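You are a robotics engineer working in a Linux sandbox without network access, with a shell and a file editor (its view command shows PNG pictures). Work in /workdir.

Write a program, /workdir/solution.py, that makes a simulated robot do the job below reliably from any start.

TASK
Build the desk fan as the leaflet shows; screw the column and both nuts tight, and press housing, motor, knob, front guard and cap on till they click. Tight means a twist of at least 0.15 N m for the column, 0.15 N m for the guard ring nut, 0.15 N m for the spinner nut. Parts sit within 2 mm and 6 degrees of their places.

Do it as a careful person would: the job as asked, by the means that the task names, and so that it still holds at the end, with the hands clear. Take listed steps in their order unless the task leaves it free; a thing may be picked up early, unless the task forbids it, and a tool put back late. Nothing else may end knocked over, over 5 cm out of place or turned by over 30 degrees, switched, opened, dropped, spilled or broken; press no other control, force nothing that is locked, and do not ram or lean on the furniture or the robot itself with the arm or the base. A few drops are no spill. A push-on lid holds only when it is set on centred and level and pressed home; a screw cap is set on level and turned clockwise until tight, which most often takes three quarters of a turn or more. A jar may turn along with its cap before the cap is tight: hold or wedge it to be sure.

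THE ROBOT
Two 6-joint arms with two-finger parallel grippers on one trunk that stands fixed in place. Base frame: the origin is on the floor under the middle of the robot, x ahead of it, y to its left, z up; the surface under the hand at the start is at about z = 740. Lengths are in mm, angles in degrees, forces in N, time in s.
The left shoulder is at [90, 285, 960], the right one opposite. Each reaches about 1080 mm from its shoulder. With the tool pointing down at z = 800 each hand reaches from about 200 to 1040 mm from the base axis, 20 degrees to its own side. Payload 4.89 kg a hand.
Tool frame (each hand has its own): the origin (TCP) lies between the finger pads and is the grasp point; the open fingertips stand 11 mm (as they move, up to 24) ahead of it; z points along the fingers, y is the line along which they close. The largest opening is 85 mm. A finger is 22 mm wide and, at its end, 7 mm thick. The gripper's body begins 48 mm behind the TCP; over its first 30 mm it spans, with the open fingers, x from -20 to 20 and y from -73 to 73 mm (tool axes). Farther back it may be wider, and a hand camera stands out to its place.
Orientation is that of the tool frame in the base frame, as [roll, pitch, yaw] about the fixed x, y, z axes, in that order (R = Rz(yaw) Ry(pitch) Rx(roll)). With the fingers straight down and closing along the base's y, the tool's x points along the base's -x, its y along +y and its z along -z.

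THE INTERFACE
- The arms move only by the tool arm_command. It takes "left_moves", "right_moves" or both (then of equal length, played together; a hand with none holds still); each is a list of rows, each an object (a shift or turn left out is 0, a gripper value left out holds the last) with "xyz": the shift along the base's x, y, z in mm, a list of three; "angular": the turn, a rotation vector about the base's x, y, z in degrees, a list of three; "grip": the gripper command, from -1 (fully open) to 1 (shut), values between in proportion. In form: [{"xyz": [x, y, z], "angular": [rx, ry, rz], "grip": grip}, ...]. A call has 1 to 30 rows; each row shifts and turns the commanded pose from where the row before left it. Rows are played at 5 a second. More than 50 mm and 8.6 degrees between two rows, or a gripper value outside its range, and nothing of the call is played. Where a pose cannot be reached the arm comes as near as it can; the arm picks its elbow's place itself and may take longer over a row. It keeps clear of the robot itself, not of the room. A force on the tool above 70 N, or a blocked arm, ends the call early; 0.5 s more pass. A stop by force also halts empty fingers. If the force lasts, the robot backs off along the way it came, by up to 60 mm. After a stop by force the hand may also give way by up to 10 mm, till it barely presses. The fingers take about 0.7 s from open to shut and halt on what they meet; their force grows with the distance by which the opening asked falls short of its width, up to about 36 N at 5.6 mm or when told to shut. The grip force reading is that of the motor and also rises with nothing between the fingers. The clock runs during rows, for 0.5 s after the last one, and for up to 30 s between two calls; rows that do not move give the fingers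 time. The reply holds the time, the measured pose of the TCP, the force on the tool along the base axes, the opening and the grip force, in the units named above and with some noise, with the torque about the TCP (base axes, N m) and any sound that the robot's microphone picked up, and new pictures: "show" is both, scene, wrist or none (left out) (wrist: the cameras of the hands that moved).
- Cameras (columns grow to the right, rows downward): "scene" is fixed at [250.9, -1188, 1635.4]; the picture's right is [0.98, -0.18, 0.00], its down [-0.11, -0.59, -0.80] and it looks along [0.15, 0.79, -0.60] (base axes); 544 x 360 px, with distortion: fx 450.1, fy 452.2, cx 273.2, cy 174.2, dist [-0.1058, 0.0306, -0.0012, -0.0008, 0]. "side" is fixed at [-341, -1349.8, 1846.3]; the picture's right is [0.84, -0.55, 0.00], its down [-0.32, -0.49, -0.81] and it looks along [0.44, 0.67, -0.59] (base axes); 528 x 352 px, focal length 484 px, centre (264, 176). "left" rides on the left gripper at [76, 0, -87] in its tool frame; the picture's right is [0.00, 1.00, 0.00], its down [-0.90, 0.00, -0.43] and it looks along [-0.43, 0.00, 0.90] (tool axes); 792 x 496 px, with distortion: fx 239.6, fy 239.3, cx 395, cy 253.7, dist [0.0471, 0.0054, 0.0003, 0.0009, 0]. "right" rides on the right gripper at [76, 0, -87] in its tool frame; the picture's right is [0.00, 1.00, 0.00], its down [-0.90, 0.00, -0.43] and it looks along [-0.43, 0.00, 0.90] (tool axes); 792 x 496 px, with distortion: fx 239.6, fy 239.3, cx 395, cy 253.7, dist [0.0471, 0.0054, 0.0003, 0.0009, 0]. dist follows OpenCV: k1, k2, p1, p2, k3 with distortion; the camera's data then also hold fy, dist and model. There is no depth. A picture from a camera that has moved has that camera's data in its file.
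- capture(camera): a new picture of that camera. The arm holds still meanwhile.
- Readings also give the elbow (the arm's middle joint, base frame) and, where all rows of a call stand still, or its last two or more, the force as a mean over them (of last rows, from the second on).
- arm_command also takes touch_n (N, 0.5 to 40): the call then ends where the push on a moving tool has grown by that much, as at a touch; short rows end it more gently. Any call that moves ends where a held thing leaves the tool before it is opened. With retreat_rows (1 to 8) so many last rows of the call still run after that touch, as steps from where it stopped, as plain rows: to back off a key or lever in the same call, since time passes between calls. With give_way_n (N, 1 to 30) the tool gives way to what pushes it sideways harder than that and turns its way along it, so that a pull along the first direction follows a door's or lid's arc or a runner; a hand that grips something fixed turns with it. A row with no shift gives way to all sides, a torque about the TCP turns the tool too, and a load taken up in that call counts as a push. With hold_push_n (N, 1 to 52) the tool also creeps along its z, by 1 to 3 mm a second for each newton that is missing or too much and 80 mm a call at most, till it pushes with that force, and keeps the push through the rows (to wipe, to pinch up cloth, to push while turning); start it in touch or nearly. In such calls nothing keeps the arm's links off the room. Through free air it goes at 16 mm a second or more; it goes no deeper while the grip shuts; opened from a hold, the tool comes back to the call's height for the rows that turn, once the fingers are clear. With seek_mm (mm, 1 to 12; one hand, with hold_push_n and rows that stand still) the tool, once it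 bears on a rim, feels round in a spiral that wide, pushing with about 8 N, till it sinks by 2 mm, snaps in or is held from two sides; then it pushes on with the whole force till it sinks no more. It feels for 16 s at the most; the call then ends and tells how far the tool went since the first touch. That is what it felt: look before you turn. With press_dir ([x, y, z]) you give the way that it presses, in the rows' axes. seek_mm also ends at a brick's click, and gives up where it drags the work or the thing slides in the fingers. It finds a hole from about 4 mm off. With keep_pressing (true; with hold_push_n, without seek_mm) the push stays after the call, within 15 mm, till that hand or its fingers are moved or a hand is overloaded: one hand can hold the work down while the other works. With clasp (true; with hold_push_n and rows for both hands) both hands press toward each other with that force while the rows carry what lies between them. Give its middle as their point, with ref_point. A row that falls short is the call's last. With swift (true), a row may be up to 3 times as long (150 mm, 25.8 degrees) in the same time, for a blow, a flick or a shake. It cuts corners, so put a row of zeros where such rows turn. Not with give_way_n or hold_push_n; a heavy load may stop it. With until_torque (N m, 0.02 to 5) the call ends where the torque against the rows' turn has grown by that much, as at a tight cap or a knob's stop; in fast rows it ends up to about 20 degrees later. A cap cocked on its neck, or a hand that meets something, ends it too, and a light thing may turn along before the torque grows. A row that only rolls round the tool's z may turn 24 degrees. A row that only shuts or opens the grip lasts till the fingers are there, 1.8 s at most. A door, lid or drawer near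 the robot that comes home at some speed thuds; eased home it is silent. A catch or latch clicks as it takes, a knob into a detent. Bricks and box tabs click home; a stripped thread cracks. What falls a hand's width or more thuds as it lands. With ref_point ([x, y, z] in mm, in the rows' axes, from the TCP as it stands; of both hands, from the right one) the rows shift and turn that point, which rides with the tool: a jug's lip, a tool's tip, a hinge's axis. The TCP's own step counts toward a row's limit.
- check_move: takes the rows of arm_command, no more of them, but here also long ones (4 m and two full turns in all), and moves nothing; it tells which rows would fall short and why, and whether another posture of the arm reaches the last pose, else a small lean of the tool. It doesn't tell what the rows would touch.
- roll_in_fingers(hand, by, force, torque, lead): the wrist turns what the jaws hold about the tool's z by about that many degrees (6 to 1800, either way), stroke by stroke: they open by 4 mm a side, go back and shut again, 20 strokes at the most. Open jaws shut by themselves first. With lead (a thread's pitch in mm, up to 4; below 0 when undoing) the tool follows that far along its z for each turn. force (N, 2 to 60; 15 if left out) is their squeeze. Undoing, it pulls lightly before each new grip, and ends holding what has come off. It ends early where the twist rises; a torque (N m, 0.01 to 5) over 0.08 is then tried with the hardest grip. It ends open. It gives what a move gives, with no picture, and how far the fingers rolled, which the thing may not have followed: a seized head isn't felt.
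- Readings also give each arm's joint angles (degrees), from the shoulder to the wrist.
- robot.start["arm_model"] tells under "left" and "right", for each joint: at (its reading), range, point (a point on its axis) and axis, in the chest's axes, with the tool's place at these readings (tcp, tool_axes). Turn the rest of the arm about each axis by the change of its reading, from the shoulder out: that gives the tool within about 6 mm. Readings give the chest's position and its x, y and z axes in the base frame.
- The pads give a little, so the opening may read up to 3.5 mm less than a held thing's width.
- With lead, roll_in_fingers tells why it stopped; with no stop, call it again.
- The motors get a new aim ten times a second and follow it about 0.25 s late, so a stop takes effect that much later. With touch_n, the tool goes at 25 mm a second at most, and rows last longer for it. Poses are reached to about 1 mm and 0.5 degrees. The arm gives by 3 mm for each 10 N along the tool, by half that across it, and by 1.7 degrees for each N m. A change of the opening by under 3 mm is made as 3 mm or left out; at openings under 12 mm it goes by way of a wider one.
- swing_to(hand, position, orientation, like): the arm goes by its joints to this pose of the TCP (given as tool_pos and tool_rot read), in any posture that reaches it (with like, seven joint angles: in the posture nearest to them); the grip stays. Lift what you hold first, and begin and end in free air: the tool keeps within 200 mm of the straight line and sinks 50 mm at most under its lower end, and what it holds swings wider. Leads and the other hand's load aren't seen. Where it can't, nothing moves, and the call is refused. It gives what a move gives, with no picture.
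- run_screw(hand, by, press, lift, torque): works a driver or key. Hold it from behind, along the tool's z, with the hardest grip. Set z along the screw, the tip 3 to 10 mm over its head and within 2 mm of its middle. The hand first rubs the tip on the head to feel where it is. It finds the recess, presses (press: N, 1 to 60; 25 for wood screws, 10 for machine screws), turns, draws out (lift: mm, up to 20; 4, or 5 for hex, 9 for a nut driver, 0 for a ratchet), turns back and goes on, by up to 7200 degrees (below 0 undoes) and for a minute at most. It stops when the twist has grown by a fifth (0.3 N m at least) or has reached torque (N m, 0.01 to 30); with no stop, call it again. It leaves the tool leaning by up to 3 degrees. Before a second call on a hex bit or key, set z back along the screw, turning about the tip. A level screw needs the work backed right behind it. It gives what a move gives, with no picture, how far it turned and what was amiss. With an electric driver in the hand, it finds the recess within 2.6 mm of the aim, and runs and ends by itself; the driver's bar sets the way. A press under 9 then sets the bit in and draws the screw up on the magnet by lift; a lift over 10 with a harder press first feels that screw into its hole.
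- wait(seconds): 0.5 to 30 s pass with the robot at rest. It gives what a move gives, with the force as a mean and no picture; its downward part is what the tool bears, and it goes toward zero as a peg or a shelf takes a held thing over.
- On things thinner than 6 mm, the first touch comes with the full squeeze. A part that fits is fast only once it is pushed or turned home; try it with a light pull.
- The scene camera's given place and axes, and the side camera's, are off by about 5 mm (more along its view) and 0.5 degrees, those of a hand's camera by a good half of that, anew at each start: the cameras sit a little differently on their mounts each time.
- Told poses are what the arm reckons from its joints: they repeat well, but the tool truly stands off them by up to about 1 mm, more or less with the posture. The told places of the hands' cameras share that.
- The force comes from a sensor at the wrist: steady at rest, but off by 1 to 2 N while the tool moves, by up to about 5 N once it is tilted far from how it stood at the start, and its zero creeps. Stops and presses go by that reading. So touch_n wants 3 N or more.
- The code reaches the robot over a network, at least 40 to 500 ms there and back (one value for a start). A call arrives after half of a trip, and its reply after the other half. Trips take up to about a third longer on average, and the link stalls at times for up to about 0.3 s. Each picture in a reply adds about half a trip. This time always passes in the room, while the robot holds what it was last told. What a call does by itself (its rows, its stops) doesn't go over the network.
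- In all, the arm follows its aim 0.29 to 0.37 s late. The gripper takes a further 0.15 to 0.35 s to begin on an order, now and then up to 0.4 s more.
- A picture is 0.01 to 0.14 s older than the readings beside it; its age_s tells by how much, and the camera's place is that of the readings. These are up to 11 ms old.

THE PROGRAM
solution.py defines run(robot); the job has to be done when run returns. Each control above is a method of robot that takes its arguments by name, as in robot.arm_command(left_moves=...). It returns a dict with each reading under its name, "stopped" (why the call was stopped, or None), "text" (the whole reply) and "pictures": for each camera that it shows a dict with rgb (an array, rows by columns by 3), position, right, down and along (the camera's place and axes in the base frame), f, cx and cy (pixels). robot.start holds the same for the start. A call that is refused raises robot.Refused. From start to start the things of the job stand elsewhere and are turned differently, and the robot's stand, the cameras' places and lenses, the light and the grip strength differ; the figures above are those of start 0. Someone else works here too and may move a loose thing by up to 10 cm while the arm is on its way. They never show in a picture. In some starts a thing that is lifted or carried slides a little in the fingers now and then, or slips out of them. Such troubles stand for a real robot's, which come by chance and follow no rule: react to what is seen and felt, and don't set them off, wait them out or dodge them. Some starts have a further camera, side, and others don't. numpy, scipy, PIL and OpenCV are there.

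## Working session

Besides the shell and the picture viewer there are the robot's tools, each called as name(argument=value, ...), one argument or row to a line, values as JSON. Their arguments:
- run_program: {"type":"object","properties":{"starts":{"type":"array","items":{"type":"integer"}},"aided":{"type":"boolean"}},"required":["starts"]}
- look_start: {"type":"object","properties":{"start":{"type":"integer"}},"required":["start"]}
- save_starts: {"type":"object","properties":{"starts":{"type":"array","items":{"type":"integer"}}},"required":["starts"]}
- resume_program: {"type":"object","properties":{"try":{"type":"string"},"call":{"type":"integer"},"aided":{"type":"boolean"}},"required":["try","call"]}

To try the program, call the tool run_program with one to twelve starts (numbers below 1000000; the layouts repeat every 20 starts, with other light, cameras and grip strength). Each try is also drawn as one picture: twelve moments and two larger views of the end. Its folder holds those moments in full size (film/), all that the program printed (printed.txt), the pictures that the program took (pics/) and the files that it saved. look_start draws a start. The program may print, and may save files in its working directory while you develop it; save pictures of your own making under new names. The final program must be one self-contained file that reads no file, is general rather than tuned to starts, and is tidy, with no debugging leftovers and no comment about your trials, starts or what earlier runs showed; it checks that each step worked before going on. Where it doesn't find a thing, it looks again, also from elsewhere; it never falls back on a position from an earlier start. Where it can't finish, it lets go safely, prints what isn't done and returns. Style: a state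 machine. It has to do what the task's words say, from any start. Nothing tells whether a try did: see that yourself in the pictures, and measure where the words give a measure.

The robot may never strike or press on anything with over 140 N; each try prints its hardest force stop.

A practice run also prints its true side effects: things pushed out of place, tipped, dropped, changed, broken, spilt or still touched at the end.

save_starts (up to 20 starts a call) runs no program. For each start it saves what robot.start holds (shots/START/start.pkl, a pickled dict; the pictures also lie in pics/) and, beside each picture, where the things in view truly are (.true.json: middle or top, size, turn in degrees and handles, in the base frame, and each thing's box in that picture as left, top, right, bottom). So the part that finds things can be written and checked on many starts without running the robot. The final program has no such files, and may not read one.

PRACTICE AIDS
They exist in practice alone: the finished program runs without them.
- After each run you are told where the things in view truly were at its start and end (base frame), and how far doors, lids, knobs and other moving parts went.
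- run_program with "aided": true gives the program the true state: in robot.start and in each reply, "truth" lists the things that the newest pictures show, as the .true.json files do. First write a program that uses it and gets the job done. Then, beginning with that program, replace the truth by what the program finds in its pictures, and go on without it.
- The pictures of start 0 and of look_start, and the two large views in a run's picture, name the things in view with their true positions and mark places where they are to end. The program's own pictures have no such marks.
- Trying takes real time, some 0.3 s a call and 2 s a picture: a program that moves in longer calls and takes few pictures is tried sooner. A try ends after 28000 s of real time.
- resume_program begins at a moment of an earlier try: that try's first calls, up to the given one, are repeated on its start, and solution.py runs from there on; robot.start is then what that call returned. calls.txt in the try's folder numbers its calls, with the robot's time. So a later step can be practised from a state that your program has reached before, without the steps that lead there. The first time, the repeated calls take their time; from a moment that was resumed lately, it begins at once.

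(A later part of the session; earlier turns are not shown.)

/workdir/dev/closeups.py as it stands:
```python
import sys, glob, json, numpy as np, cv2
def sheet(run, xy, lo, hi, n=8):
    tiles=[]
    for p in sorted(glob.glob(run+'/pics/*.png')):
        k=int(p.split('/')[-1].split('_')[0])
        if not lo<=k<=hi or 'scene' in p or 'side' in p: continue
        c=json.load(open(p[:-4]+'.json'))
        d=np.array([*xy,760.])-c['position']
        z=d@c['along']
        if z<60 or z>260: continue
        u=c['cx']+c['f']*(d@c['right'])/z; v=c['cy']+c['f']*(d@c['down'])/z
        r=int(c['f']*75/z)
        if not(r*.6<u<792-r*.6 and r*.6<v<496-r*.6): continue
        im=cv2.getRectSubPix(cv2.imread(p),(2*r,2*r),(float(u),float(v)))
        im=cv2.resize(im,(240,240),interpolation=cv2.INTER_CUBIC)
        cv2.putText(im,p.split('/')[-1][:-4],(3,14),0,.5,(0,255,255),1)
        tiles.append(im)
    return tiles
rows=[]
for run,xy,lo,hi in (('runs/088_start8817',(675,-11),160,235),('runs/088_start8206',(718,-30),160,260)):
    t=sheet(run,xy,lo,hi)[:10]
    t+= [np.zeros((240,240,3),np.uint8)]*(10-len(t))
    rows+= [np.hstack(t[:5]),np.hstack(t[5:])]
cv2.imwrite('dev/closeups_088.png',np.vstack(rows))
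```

View /workdir/dev/closeups_088.png

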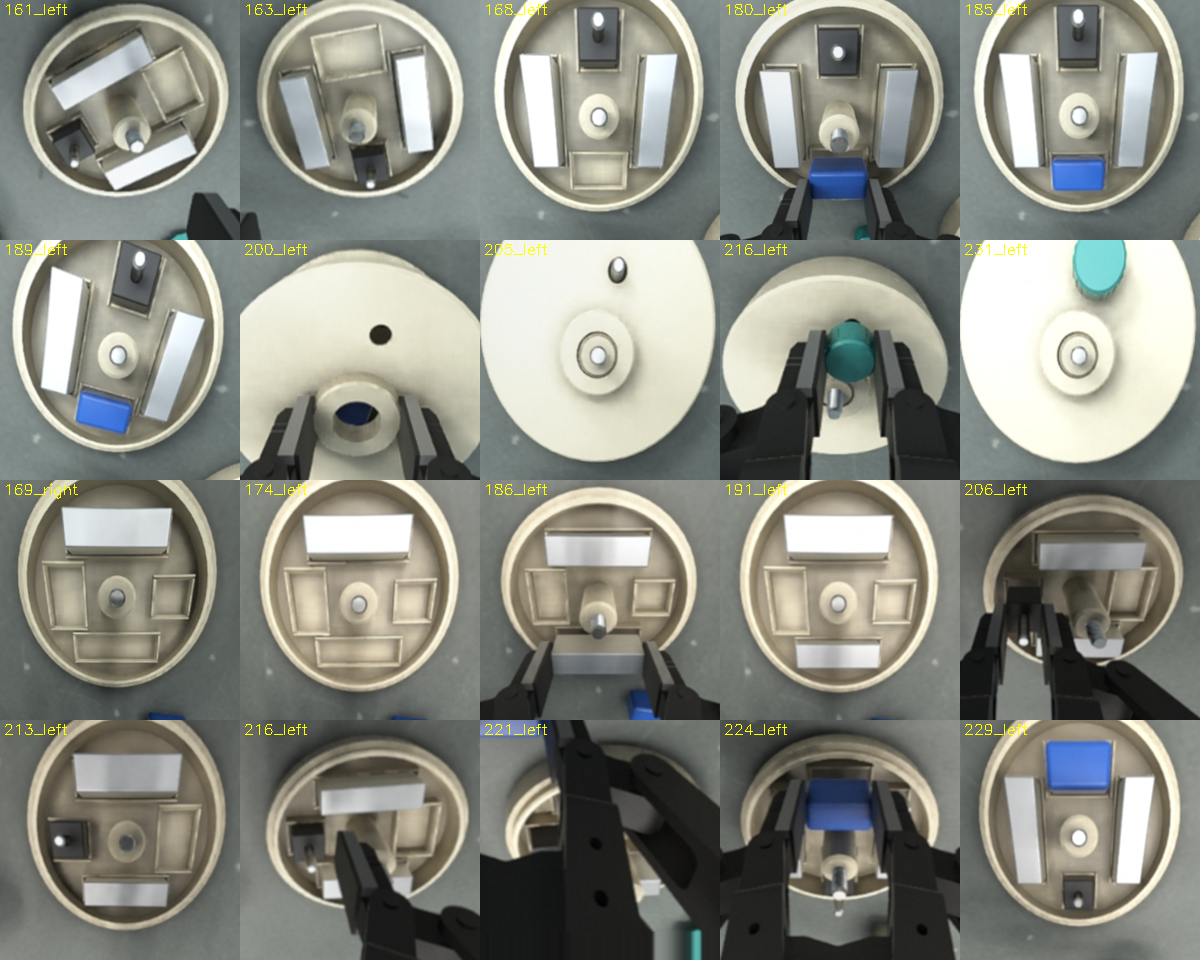

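run_program(
  starts=[9000,9102,9203,9305,9407,9508,9611,9714,9816,9919],
)

```text
start 9000: the program ran to its end; ended at 1324 s after 715 calls; force stops 0; side effects: none; picture: runs/089_start9000/film.png
truly, at the start (base frame, mm): desk fan base middle [450.0, -33.0, 769.0], turned -89.0 degrees; ballast weight middle [339.0, -62.0, 751.0], turned 157.0 degrees; ballast weight middle [302.0, 280.0, 751.0], turned 162.0 degrees; battery pack middle [628.0, 326.0, 751.0], turned -106.0 degrees; speed switch middle [350.0, 250.0, 759.0], turned -135.0 degrees; base cover middle [432.0, 127.0, 755.0], turned 163.0 degrees; rear guard middle [502.0, 337.0, 760.0], turned -94.0 degrees; propeller middle [522.0, -201.0, 752.0], turned 94.0 degrees; column middle [327.0, 384.0, 754.0], turned 167.0 degrees; speed knob middle [560.0, 62.0, 747.0], turned -107.0 degrees; motor housing middle [370.0, -206.0, 770.0], turned -90.0 degrees; desk fan motor middle [281.0, -158.0, 754.0], turned 111.0 degrees; guard ring nut middle [343.0, -291.0, 746.0], turned -89.0 degrees; spinner nut middle [303.0, -401.0, 749.0], turned -116.0 degrees; front guard middle [510.0, -405.0, 767.0], turned -61.0 degrees; hub cap middle [582.0, -58.0, 747.0], turned -85.0 degrees
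truly, at the end (base frame, mm): desk fan base middle [456.0, -37.0, 769.0], turned -82.0 degrees; ballast weight middle [451.0, -6.0, 755.0], turned 98.0 degrees; ballast weight middle [461.0, -69.0, 755.0], turned -82.0 degrees; battery pack middle [489.0, -33.0, 755.0], turned 98.0 degrees; speed switch middle [420.0, -42.0, 763.0], turned 9.0 degrees; base cover middle [456.0, -37.0, 769.0], turned -82.0 degrees; rear guard middle [456.0, -38.0, 904.0], turned -142.0 degrees; propeller middle [454.0, -37.0, 924.0], turned 101.0 degrees; column middle [456.0, -37.0, 817.0], turned 145.0 degrees; speed knob middle [420.0, -42.0, 782.0], turned -159.0 degrees; motor housing middle [456.0, -37.0, 869.0], turned -74.0 degrees; desk fan motor middle [456.0, -37.0, 910.0], turned -77.0 degrees; guard ring nut middle [456.0, -37.0, 893.0], turned -69.0 degrees; spinner nut middle [456.0, -37.0, 945.0], turned -118.0 degrees; front guard middle [456.0, -38.0, 945.0], turned -16.0 degrees; hub cap middle [456.0, -38.0, 970.0], turned -84.0 degrees
the fan is built

start 9102: the program ran to its end; ended at 1172 s after 586 calls; force stops 0; side effects: none; picture: runs/089_start9102/film.png
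truly, at the start (base frame, mm): desk fan base middle [649.0, -10.0, 769.0], turned -82.0 degrees; ballast weight middle [559.0, 289.0, 751.0], turned 79.0 degrees; ballast weight middle [590.0, 101.0, 751.0], turned 131.0 degrees; battery pack middle [666.0, 387.0, 751.0], turned -70.0 degrees; speed switch middle [525.0, 67.0, 759.0], turned 105.0 degrees; base cover middle [706.0, 144.0, 755.0], turned -89.0 degrees; rear guard middle [785.0, 332.0, 760.0], turned -95.0 degrees; propeller middle [672.0, -194.0, 752.0], turned 122.0 degrees; column middle [642.0, 300.0, 754.0], turned 143.0 degrees; speed knob middle [759.0, 33.0, 747.0], turned -86.0 degrees; motor housing middle [525.0, -88.0, 770.0], turned -67.0 degrees; desk fan motor middle [472.0, -223.0, 778.0], turned -60.0 degrees; guard ring nut middle [534.0, -328.0, 746.0], turned -101.0 degrees; spinner nut middle [547.0, -398.0, 749.0], turned -75.0 degrees; front guard middle [708.0, -386.0, 767.0], turned -113.0 degrees; hub cap middle [769.0, -61.0, 747.0], turned -86.0 degrees
truly, at the end (base frame, mm): desk fan base middle [651.0, -8.0, 769.0], turned -75.0 degrees; ballast weight middle [659.0, -40.0, 755.0], turned -75.0 degrees; ballast weight middle [643.0, 22.0, 755.0], turned 105.0 degrees; speed switch middle [616.0, -17.0, 763.0], turned -75.0 degrees; base cover middle [651.0, -8.0, 769.0], turned -75.0 degrees; rear guard middle [651.0, -8.0, 904.0], turned -123.0 degrees; propeller middle [649.0, -9.0, 924.0], turned 127.0 degrees; column middle [651.0, -8.0, 817.0], turned -168.0 degrees; speed knob middle [616.0, -17.0, 782.0], turned -102.0 degrees; motor housing middle [651.0, -8.0, 869.0], turned -54.0 degrees; desk fan motor middle [651.0, -8.0, 910.0], turned -32.0 degrees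; guard ring nut middle [651.0, -8.0, 893.0], turned -86.0 degrees; spinner nut middle [651.0, -8.0, 945.0], turned -67.0 degrees; front guard middle [651.0, -8.0, 945.0], turned -76.0 degrees; hub cap middle [651.0, -8.0, 970.0], turned -34.0 degrees
the fan is built

start 9203: the program ran to its end; ended at 1233 s after 628 calls; force stops 0; side effects: none; picture: runs/089_start9203/film.png
truly, at the start (base frame, mm): desk fan base middle [549.0, 34.0, 769.0], turned -14.0 degrees; ballast weight middle [491.0, 219.0, 751.0], turned -168.0 degrees; ballast weight middle [635.0, 438.0, 751.0], turned 157.0 degrees; battery pack middle [678.0, 324.0, 751.0], turned -150.0 degrees; speed switch middle [542.0, 235.0, 759.0], turned -21.0 degrees; base cover middle [724.0, 126.0, 755.0], turned 175.0 degrees; rear guard middle [795.0, 337.0, 760.0], turned -94.0 degrees; propeller middle [743.0, -171.0, 752.0], turned -31.0 degrees; column middle [495.0, 374.0, 754.0], turned 150.0 degrees; speed knob middle [768.0, -14.0, 747.0], turned -102.0 degrees; motor housing middle [566.0, -141.0, 770.0], turned -84.0 degrees; desk fan motor middle [482.0, -163.0, 778.0], turned -53.0 degrees; guard ring nut middle [489.0, -327.0, 746.0], turned -151.0 degrees; spinner nut middle [518.0, -421.0, 749.0], turned -117.0 degrees; front guard middle [718.0, -402.0, 767.0], turned -117.0 degrees; hub cap middle [699.0, 18.0, 747.0], turned -94.0 degrees
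truly, at the end (base frame, mm): desk fan base middle [553.0, 38.0, 769.0], turned -5.0 degrees; ballast weight middle [585.0, 36.0, 755.0], turned 175.0 degrees; ballast weight middle [521.0, 41.0, 755.0], turned -5.0 degrees; battery pack middle [556.0, 71.0, 755.0], turned 175.0 degrees; speed switch middle [550.0, 2.0, 763.0], turned 175.0 degrees; base cover middle [553.0, 38.0, 769.0], turned -5.0 degrees; rear guard middle [552.0, 39.0, 904.0], turned -119.0 degrees; propeller middle [554.0, 39.0, 924.0], turned -32.0 degrees; column middle [553.0, 38.0, 817.0], turned -13.0 degrees; speed knob middle [550.0, 2.0, 782.0], turned -32.0 degrees; motor housing middle [553.0, 38.0, 869.0], turned -60.0 degrees; desk fan motor middle [553.0, 38.0, 910.0], turned -27.0 degrees; guard ring nut middle [553.0, 38.0, 893.0], turned -139.0 degrees; spinner nut middle [553.0, 38.0, 945.0], turned -103.0 degrees; front guard middle [552.0, 39.0, 945.0], turned -70.0 degrees; hub cap middle [552.0, 39.0, 970.0], turned -68.0 degrees
the fan is built

start 9305: the program ran to its end; ended at 1245 s after 600 calls; force stops 0; side effects: none; picture: runs/089_start9305/film.png
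truly, at the start (base frame, mm): desk fan base middle [584.0, 37.0, 769.0], turned 31.0 degrees; ballast weight middle [746.0, 101.0, 751.0], turned -128.0 degrees; ballast weight middle [667.0, 170.0, 751.0], turned 15.0 degrees; battery pack middle [607.0, 205.0, 751.0], turned -136.0 degrees; speed switch middle [783.0, -79.0, 759.0], turned -25.0 degrees; base cover middle [853.0, 151.0, 755.0], turned 0.0 degrees; rear guard middle [822.0, 364.0, 760.0], turned -106.0 degrees; propeller middle [836.0, -181.0, 752.0], turned -160.0 degrees; column middle [677.0, 356.0, 754.0], turned 53.0 degrees; speed knob middle [734.0, -72.0, 747.0], turned -54.0 degrees; motor housing middle [655.0, -104.0, 770.0], turned -161.0 degrees; desk fan motor middle [644.0, -246.0, 754.0], turned -34.0 degrees; guard ring nut middle [659.0, -329.0, 746.0], turned -38.0 degrees; spinner nut middle [787.0, -287.0, 749.0], turned -80.0 degrees; front guard middle [804.0, -404.0, 767.0], turned -82.0 degrees; hub cap middle [786.0, 7.0, 747.0], turned -101.0 degrees
truly, at the end (base frame, mm): desk fan base middle [587.0, 38.0, 769.0], turned 36.0 degrees; ballast weight middle [612.0, 57.0, 755.0], turned -144.0 degrees; ballast weight middle [561.0, 19.0, 755.0], turned -144.0 degrees; battery pack middle [567.0, 65.0, 755.0], turned -144.0 degrees; speed switch middle [608.0, 9.0, 763.0], turned -145.0 degrees; base cover middle [587.0, 38.0, 769.0], turned 36.0 degrees; rear guard middle [587.0, 37.0, 904.0], turned -145.0 degrees; propeller middle [587.0, 36.0, 924.0], turned -159.0 degrees; column middle [587.0, 38.0, 817.0], turned -147.0 degrees; speed knob middle [608.0, 9.0, 782.0], turned -95.0 degrees; motor housing middle [587.0, 38.0, 869.0], turned -147.0 degrees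; desk fan motor middle [587.0, 38.0, 910.0], turned 133.0 degrees; guard ring nut middle [587.0, 38.0, 893.0], turned -18.0 degrees; spinner nut middle [587.0, 38.0, 945.0], turned -82.0 degrees; front guard middle [587.0, 37.0, 945.0], turned -50.0 degrees; hub cap middle [587.0, 37.0, 970.0], turned -99.0 degrees
verify: the propeller does not show in its seat
the fan is built

start 9407: the program ran to its end; ended at 1444 s after 569 calls; force stops 0; side effects: none; picture: runs/089_start9407/film.png
truly, at the start (base frame, mm): desk fan base middle [607.0, 19.0, 769.0], turned -130.0 degrees; ballast weight middle [609.0, 305.0, 751.0], turned 65.0 degrees; ballast weight middle [599.0, 411.0, 751.0], turned 179.0 degrees; battery pack middle [824.0, 428.0, 751.0], turned 111.0 degrees; speed switch middle [675.0, 137.0, 759.0], turned 148.0 degrees; base cover middle [821.0, 109.0, 755.0], turned -90.0 degrees; rear guard middle [814.0, 311.0, 760.0], turned -90.0 degrees; propeller middle [789.0, -189.0, 752.0], turned -178.0 degrees; column middle [678.0, 398.0, 754.0], turned 177.0 degrees; speed knob middle [872.0, 10.0, 747.0], turned 2.0 degrees; motor housing middle [635.0, -117.0, 770.0], turned -102.0 degrees; desk fan motor middle [621.0, -249.0, 778.0], turned -115.0 degrees; guard ring nut middle [683.0, -263.0, 746.0], turned -90.0 degrees; spinner nut middle [642.0, -377.0, 749.0], turned 138.0 degrees; front guard middle [879.0, -358.0, 767.0], turned -71.0 degrees; hub cap middle [759.0, -82.0, 747.0], turned 38.0 degrees
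truly, at the end (base frame, mm): desk fan base middle [608.0, 21.0, 769.0], turned -125.0 degrees; ballast weight middle [626.0, 47.0, 755.0], turned 55.0 degrees; ballast weight middle [590.0, -6.0, 755.0], turned 56.0 degrees; battery pack middle [636.0, 2.0, 755.0], turned -125.0 degrees; speed switch middle [578.0, 41.0, 763.0], turned -125.0 degrees; base cover middle [608.0, 21.0, 769.0], turned -123.0 degrees; rear guard middle [608.0, 20.0, 904.0], turned -119.0 degrees; propeller middle [608.0, 19.0, 924.0], turned -175.0 degrees; column middle [608.0, 21.0, 817.0], turned -153.0 degrees; speed knob middle [578.0, 41.0, 782.0], turned 58.0 degrees; motor housing middle [608.0, 21.0, 869.0], turned -83.0 degrees; desk fan motor middle [608.0, 21.0, 910.0], turned -82.0 degrees; guard ring nut middle [608.0, 21.0, 893.0], turned -69.0 degrees; spinner nut middle [608.0, 21.0, 945.0], turned 139.0 degrees; front guard middle [608.0, 20.0, 945.0], turned -41.0 degrees; hub cap middle [608.0, 20.0, 970.0], turned 53.0 degrees
the rear guard has been moved
the fan is built

start 9508: the program ran to its end; ended at 1237 s after 572 calls; force stops 0; side effects: none; picture: runs/089_start9508/film.png
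truly, at the start (base frame, mm): desk fan base middle [745.0, 35.0, 769.0], turned -90.0 degrees; ballast weight middle [628.0, 190.0, 751.0], turned -100.0 degrees; ballast weight middle [640.0, 138.0, 751.0], turned -94.0 degrees; battery pack middle [651.0, 338.0, 751.0], turned 93.0 degrees; speed switch middle [567.0, 149.0, 759.0], turned -32.0 degrees; base cover middle [810.0, 196.0, 755.0], turned -97.0 degrees; rear guard middle [789.0, 388.0, 760.0], turned 177.0 degrees; propeller middle [832.0, -143.0, 752.0], turned 117.0 degrees; column middle [652.0, 399.0, 773.0], turned -91.0 degrees; speed knob middle [845.0, 64.0, 747.0], turned -97.0 degrees; motor housing middle [621.0, 26.0, 770.0], turned 116.0 degrees; desk fan motor middle [688.0, -166.0, 778.0], turned -90.0 degrees; guard ring nut middle [661.0, -261.0, 746.0], turned -66.0 degrees; spinner nut middle [600.0, -350.0, 749.0], turned -61.0 degrees; front guard middle [802.0, -322.0, 767.0], turned -78.0 degrees; hub cap middle [870.0, -7.0, 747.0], turned -142.0 degrees
truly, at the end (base frame, mm): desk fan base middle [748.0, 35.0, 769.0], turned -92.0 degrees; ballast weight middle [750.0, 66.0, 755.0], turned -92.0 degrees; ballast weight middle [747.0, 3.0, 755.0], turned 88.0 degrees; battery pack middle [781.0, 33.0, 755.0], turned 88.0 degrees; speed switch middle [713.0, 36.0, 763.0], turned 88.0 degrees; base cover middle [749.0, 35.0, 769.0], turned -92.0 degrees; rear guard middle [748.0, 35.0, 904.0], turned 139.0 degrees; propeller middle [746.0, 35.0, 924.0], turned 113.0 degrees; column middle [748.0, 35.0, 817.0], turned -139.0 degrees; speed knob middle [713.0, 36.0, 782.0], turned -130.0 degrees; motor housing middle [748.0, 35.0, 869.0], turned 112.0 degrees; desk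 fan motor middle [748.0, 35.0, 910.0], turned -77.0 degrees; guard ring nut middle [748.0, 35.0, 893.0], turned -58.0 degrees; spinner nut middle [748.0, 35.0, 945.0], turned -78.0 degrees; front guard middle [748.0, 35.0, 945.0], turned -48.0 degrees; hub cap middle [748.0, 35.0, 970.0], turned 178.0 degrees
the fan is built

start 9611: the program ran to its end; ended at 1232 s after 601 calls; force stops 0; side effects: none; picture: runs/089_start9611/film.png
truly, at the start (base frame, mm): desk fan base middle [745.0, -30.0, 769.0], turned 0.0 degrees; ballast weight middle [590.0, -32.0, 751.0], turned 144.0 degrees; ballast weight middle [927.0, 29.0, 751.0], turned 47.0 degrees; battery pack middle [651.0, 337.0, 751.0], turned -178.0 degrees; speed switch middle [732.0, 74.0, 759.0], turned 159.0 degrees; base cover middle [857.0, 147.0, 755.0], turned -14.0 degrees; rear guard middle [914.0, 323.0, 760.0], turned 100.0 degrees; propeller middle [866.0, -177.0, 752.0], turned -83.0 degrees; column middle [596.0, 360.0, 773.0], turned -58.0 degrees; speed knob middle [841.0, 3.0, 747.0], turned -91.0 degrees; motor housing middle [625.0, -115.0, 770.0], turned -78.0 degrees; desk fan motor middle [688.0, -237.0, 778.0], turned -70.0 degrees; guard ring nut middle [646.0, -318.0, 746.0], turned -122.0 degrees; spinner nut middle [656.0, -415.0, 749.0], turned -90.0 degrees; front guard middle [787.0, -401.0, 767.0], turned -83.0 degrees; hub cap middle [905.0, -60.0, 747.0], turned 20.0 degrees
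truly, at the end (base frame, mm): desk fan base middle [746.0, -25.0, 769.0], turned 1.0 degrees; ballast weight middle [714.0, -26.0, 755.0], turned -179.0 degrees; ballast weight middle [777.0, -25.0, 755.0], turned -179.0 degrees; battery pack middle [745.0, 7.0, 755.0], turned -178.0 degrees; speed switch middle [746.0, -61.0, 763.0], turned 1.0 degrees; base cover middle [746.0, -26.0, 769.0], turned 1.0 degrees; rear guard middle [746.0, -25.0, 904.0], turned 73.0 degrees; propeller middle [748.0, -26.0, 924.0], turned -79.0 degrees; column middle [746.0, -25.0, 817.0], turned -110.0 degrees; speed knob middle [746.0, -61.0, 782.0], turned -75.0 degrees; motor housing middle [746.0, -25.0, 869.0], turned -79.0 degrees; desk fan motor middle [746.0, -25.0, 910.0], turned -57.0 degrees; guard ring nut middle [746.0, -25.0, 893.0], turned -113.0 degrees; spinner nut middle [746.0, -25.0, 945.0], turned -91.0 degrees; front guard middle [746.0, -25.0, 945.0], turned -54.0 degrees; hub cap middle [746.0, -25.0, 970.0], turned 80.0 degrees
the fan is built

start 9714: the program ran to its end; ended at 1110 s after 566 calls; force stops 0; side effects: none; picture: runs/089_start9714/film.png
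truly, at the start (base frame, mm): desk fan base middle [615.0, -38.0, 769.0], turned -90.0 degrees; ballast weight middle [541.0, 136.0, 751.0], turned 119.0 degrees; ballast weight middle [472.0, 358.0, 751.0], turned 160.0 degrees; battery pack middle [484.0, 74.0, 751.0], turned 31.0 degrees; speed switch middle [629.0, 253.0, 759.0], turned -134.0 degrees; base cover middle [667.0, 135.0, 755.0], turned 156.0 degrees; rear guard middle [750.0, 331.0, 760.0], turned -86.0 degrees; propeller middle [672.0, -187.0, 752.0], turned -14.0 degrees; column middle [603.0, 309.0, 754.0], turned -175.0 degrees; speed knob middle [804.0, 61.0, 747.0], turned -39.0 degrees; motor housing middle [479.0, -79.0, 770.0], turned -76.0 degrees; desk fan motor middle [468.0, -159.0, 778.0], turned -121.0 degrees; guard ring nut middle [515.0, -234.0, 746.0], turned -86.0 degrees; spinner nut middle [546.0, -411.0, 749.0], turned -125.0 degrees; front guard middle [746.0, -359.0, 767.0], turned -82.0 degrees; hub cap middle [719.0, 8.0, 747.0], turned -81.0 degrees
truly, at the end (base frame, mm): desk fan base middle [619.0, -36.0, 769.0], turned -85.0 degrees; ballast weight middle [616.0, -4.0, 755.0], turned 95.0 degrees; ballast weight middle [622.0, -67.0, 755.0], turned -85.0 degrees; battery pack middle [652.0, -32.0, 755.0], turned -85.0 degrees; speed switch middle [583.0, -39.0, 763.0], turned 5.0 degrees; base cover middle [619.0, -35.0, 769.0], turned -85.0 degrees; rear guard middle [619.0, -36.0, 904.0], turned -118.0 degrees; propeller middle [620.0, -34.0, 924.0], turned -7.0 degrees; column middle [619.0, -36.0, 817.0], turned -141.0 degrees; speed knob middle [583.0, -39.0, 782.0], turned 26.0 degrees; motor housing middle [619.0, -36.0, 869.0], turned -71.0 degrees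; desk fan motor middle [619.0, -36.0, 910.0], turned -119.0 degrees; guard ring nut middle [619.0, -36.0, 893.0], turned -82.0 degrees; spinner nut middle [619.0, -36.0, 945.0], turned -127.0 degrees; front guard middle [619.0, -36.0, 945.0], turned -51.0 degrees; hub cap middle [619.0, -36.0, 970.0], turned -125.0 degrees
the fan is built

start 9816: the program ran to its end; ended at 1306 s after 656 calls; force stops 0; side effects: none; picture: runs/089_start9816/film.png
truly, at the start (base frame, mm): desk fan base middle [539.0, 90.0, 769.0], turned 114.0 degrees; ballast weight middle [716.0, 79.0, 751.0], turned -129.0 degrees; ballast weight middle [625.0, 369.0, 751.0], turned -30.0 degrees; battery pack middle [531.0, 388.0, 751.0], turned 102.0 degrees; speed switch middle [802.0, 242.0, 759.0], turned 154.0 degrees; base cover middle [618.0, 258.0, 755.0], turned 94.0 degrees; rear guard middle [804.0, 451.0, 760.0], turned -62.0 degrees; propeller middle [789.0, -80.0, 752.0], turned -80.0 degrees; column middle [615.0, 484.0, 754.0], turned -173.0 degrees; speed knob middle [854.0, 189.0, 747.0], turned -30.0 degrees; motor housing middle [648.0, -81.0, 770.0], turned -63.0 degrees; desk fan motor middle [532.0, -44.0, 778.0], turned -113.0 degrees; guard ring nut middle [555.0, -196.0, 746.0], turned -63.0 degrees; spinner nut middle [641.0, -283.0, 749.0], turned -53.0 degrees; front guard middle [827.0, -280.0, 767.0], turned -117.0 degrees; hub cap middle [732.0, 159.0, 747.0], turned -80.0 degrees
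truly, at the end (base frame, mm): desk fan base middle [541.0, 91.0, 769.0], turned 120.0 degrees; ballast weight middle [525.0, 119.0, 755.0], turned -60.0 degrees; ballast weight middle [557.0, 64.0, 755.0], turned 120.0 degrees; battery pack middle [512.0, 75.0, 755.0], turned -60.0 degrees; speed switch middle [572.0, 109.0, 763.0], turned 120.0 degrees; base cover middle [541.0, 91.0, 769.0], turned 119.0 degrees; rear guard middle [541.0, 91.0, 904.0], turned -110.0 degrees; propeller middle [543.0, 91.0, 924.0], turned -75.0 degrees; column middle [541.0, 91.0, 817.0], turned -160.0 degrees; speed knob middle [572.0, 109.0, 782.0], turned -30.0 degrees; motor housing middle [541.0, 91.0, 869.0], turned -38.0 degrees; desk fan motor middle [541.0, 91.0, 910.0], turned -105.0 degrees; guard ring nut middle [541.0, 91.0, 893.0], turned -55.0 degrees; spinner nut middle [541.0, 91.0, 945.0], turned -62.0 degrees; front guard middle [541.0, 91.0, 945.0], turned -81.0 degrees; hub cap middle [541.0, 91.0, 970.0], turned -88.0 degrees
inspect: the rear guard is not where it was
insert: the rear guard does not go into its seat
the fan is built

start 9919: the program ran to its end; ended at 1556 s after 644 calls; force stops 0; side effects: none; picture: runs/089_start9919/film.png
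truly, at the start (base frame, mm): desk fan base middle [547.0, 24.0, 769.0], turned 159.0 degrees; ballast weight middle [503.0, 241.0, 751.0], turned 5.0 degrees; ballast weight middle [600.0, 234.0, 751.0], turned 144.0 degrees; battery pack middle [629.0, 364.0, 751.0], turned 109.0 degrees; speed switch middle [549.0, 229.0, 759.0], turned 15.0 degrees; base cover middle [739.0, 146.0, 755.0], turned -67.0 degrees; rear guard middle [754.0, 361.0, 760.0], turned -94.0 degrees; propeller middle [693.0, -226.0, 752.0], turned -83.0 degrees; column middle [560.0, 340.0, 754.0], turned 19.0 degrees; speed knob middle [807.0, -1.0, 747.0], turned -80.0 degrees; motor housing middle [526.0, -136.0, 770.0], turned -71.0 degrees; desk fan motor middle [558.0, -244.0, 754.0], turned 19.0 degrees; guard ring nut middle [566.0, -323.0, 746.0], turned -95.0 degrees; spinner nut middle [556.0, -394.0, 749.0], turned -80.0 degrees; front guard middle [699.0, -405.0, 767.0], turned -85.0 degrees; hub cap middle [744.0, -89.0, 747.0], turned 94.0 degrees
truly, at the end (base frame, mm): desk fan base middle [552.0, 28.0, 769.0], turned 167.0 degrees; ballast weight middle [521.0, 36.0, 755.0], turned 167.0 degrees; ballast weight middle [583.0, 21.0, 755.0], turned -13.0 degrees; speed switch middle [560.0, 64.0, 763.0], turned 77.0 degrees; base cover middle [552.0, 28.0, 769.0], turned 166.0 degrees; rear guard middle [552.0, 28.0, 904.0], turned -130.0 degrees; propeller middle [554.0, 28.0, 924.0], turned -71.0 degrees; column middle [552.0, 28.0, 817.0], turned -155.0 degrees; speed knob middle [560.0, 64.0, 782.0], turned -93.0 degrees; motor housing middle [552.0, 28.0, 869.0], turned -61.0 degrees; desk fan motor middle [552.0, 28.0, 910.0], turned -100.0 degrees; guard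 ring nut middle [552.0, 28.0, 893.0], turned -81.0 degrees; spinner nut middle [552.0, 28.0, 945.0], turned -101.0 degrees; front guard middle [552.0, 28.0, 945.0], turned -42.0 degrees; hub cap middle [552.0, 28.0, 970.0], turned 107.0 degrees
carry: the motor slipped out of the fingers
pick: the fingers did not close on the spinner nut
the fan is built
```

```bash
cd /workdir && sed -i "s#for run,xy,lo,hi in .*#for run,xy,lo,hi in (('runs/089_start9102',(649,-10),150,235),('runs/089_start9919',(547,24),150,260)):#; s#closeups_088#closeups_089#" dev/closeups.py && python3 dev/closeups.py; cmp solution.py dev/final_v7.py && cmp solution.py runs/089_start9919/solution.py && cmp solution.py runs/088_start8001/solution.py && echo same; grep -nE "open\(|pickle|truth|imwrite|np\.load|np\.save|DEBUG|debug|start [0-9]|trial" solution.py | head; python3 -m pyflakes solution.py 2>&1 | head; sed -n 1,40p solution.py
```

```text
same
1383:    def open(self, gap):
1390:            self.open(max(self.gap, load.width) + 8)
1764:        seat, trial = self.fan.pose.place(step.seat(step.home).at), copy(self)
1767:            trial.loose = [kept for kept in trial.loose if kept is not other]
1768:            if any(trial.fitting_plans(thing, step, self.arms)):
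1774:        trial = copy(self)
1778:                trial.fan = self.fan_for(other.kind)
1779:                trial.loose = [kept for kept in self.loose if KINDS.index(kept.kind) >= turn_of]
1780:                if (not any(trial.fitting_plans(other, STEPS[turn_of], self.arms))
1929:        arm.open(FULL_GAP)
python3.13: No module named pyflakes
"""Builds the desk fan of the leaflet with two arms and their hand cameras.

Lengths are in mm, angles in degrees, forces in N; places are in the base frame.
A part's own frame has its origin in the middle of its foot and z up, as it sits in the fan.
"""
from copy import copy
from dataclasses import dataclass, replace
from functools import lru_cache
from itertools import chain, islice, product

import cv2
import numpy as np
from scipy.ndimage import maximum_filter1d
from scipy.spatial.transform import Rotation

TABLE = 740.0
UP = np.array([0.0, 0.0, 1.0])
FINGERS_DOWN = np.diag([-1.0, 1.0, -1.0])
CAMERA_IN_TOOL = np.array([76.0, 0.0, -87.0])
FULL_GAP = 85.0
SIDES = ("left", "right")
BATCH = 4000                # so many places or poses are worked on at a time


# ---------------------------------------------------------------- geometry

def turn(vector):
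    """Rotation matrix of a rotation vector in degrees."""
    return cv2.Rodrigues(np.radians(np.asarray(vector, float)))[0]


def turn_z(angle):
    return turn([0.0, 0.0, angle])


def rotation_vector(matrix):
    return Rotation.from_matrix(matrix).as_rotvec(degrees=True)


def wrap(angle, period=360.0):
```

View /workdir/dev/closeups_089.png

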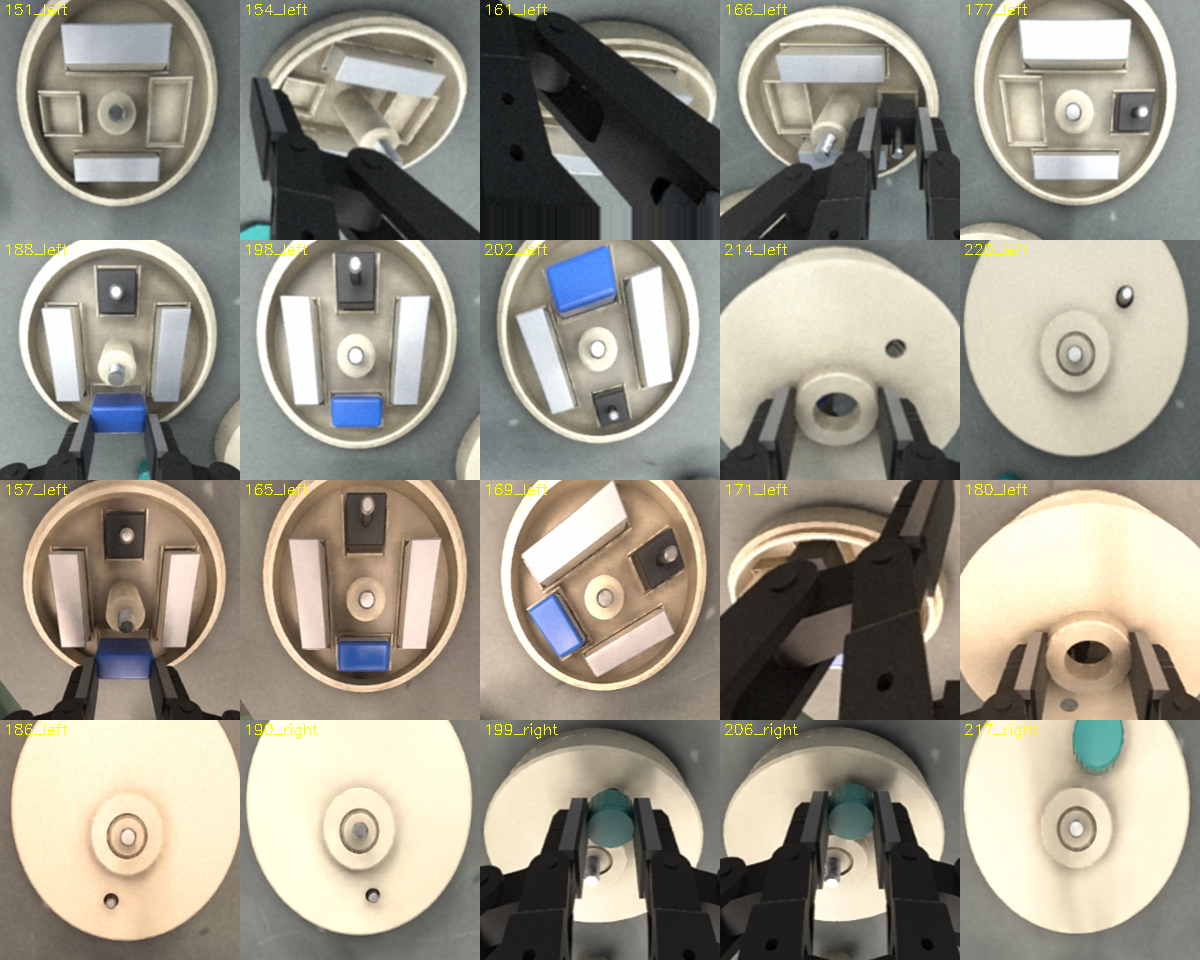

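View /workdir/runs/089_start9919/film.png

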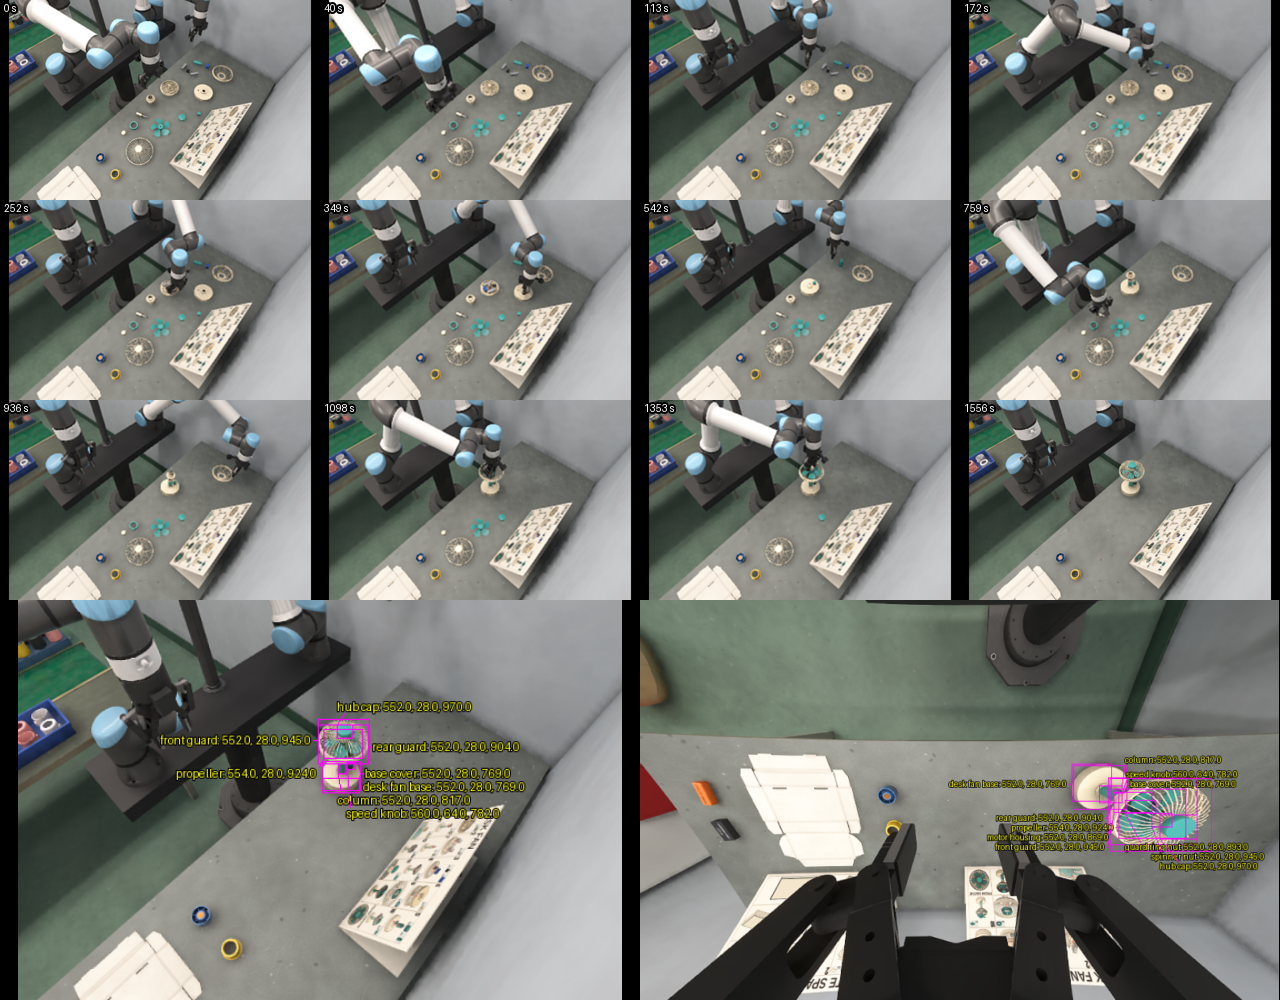

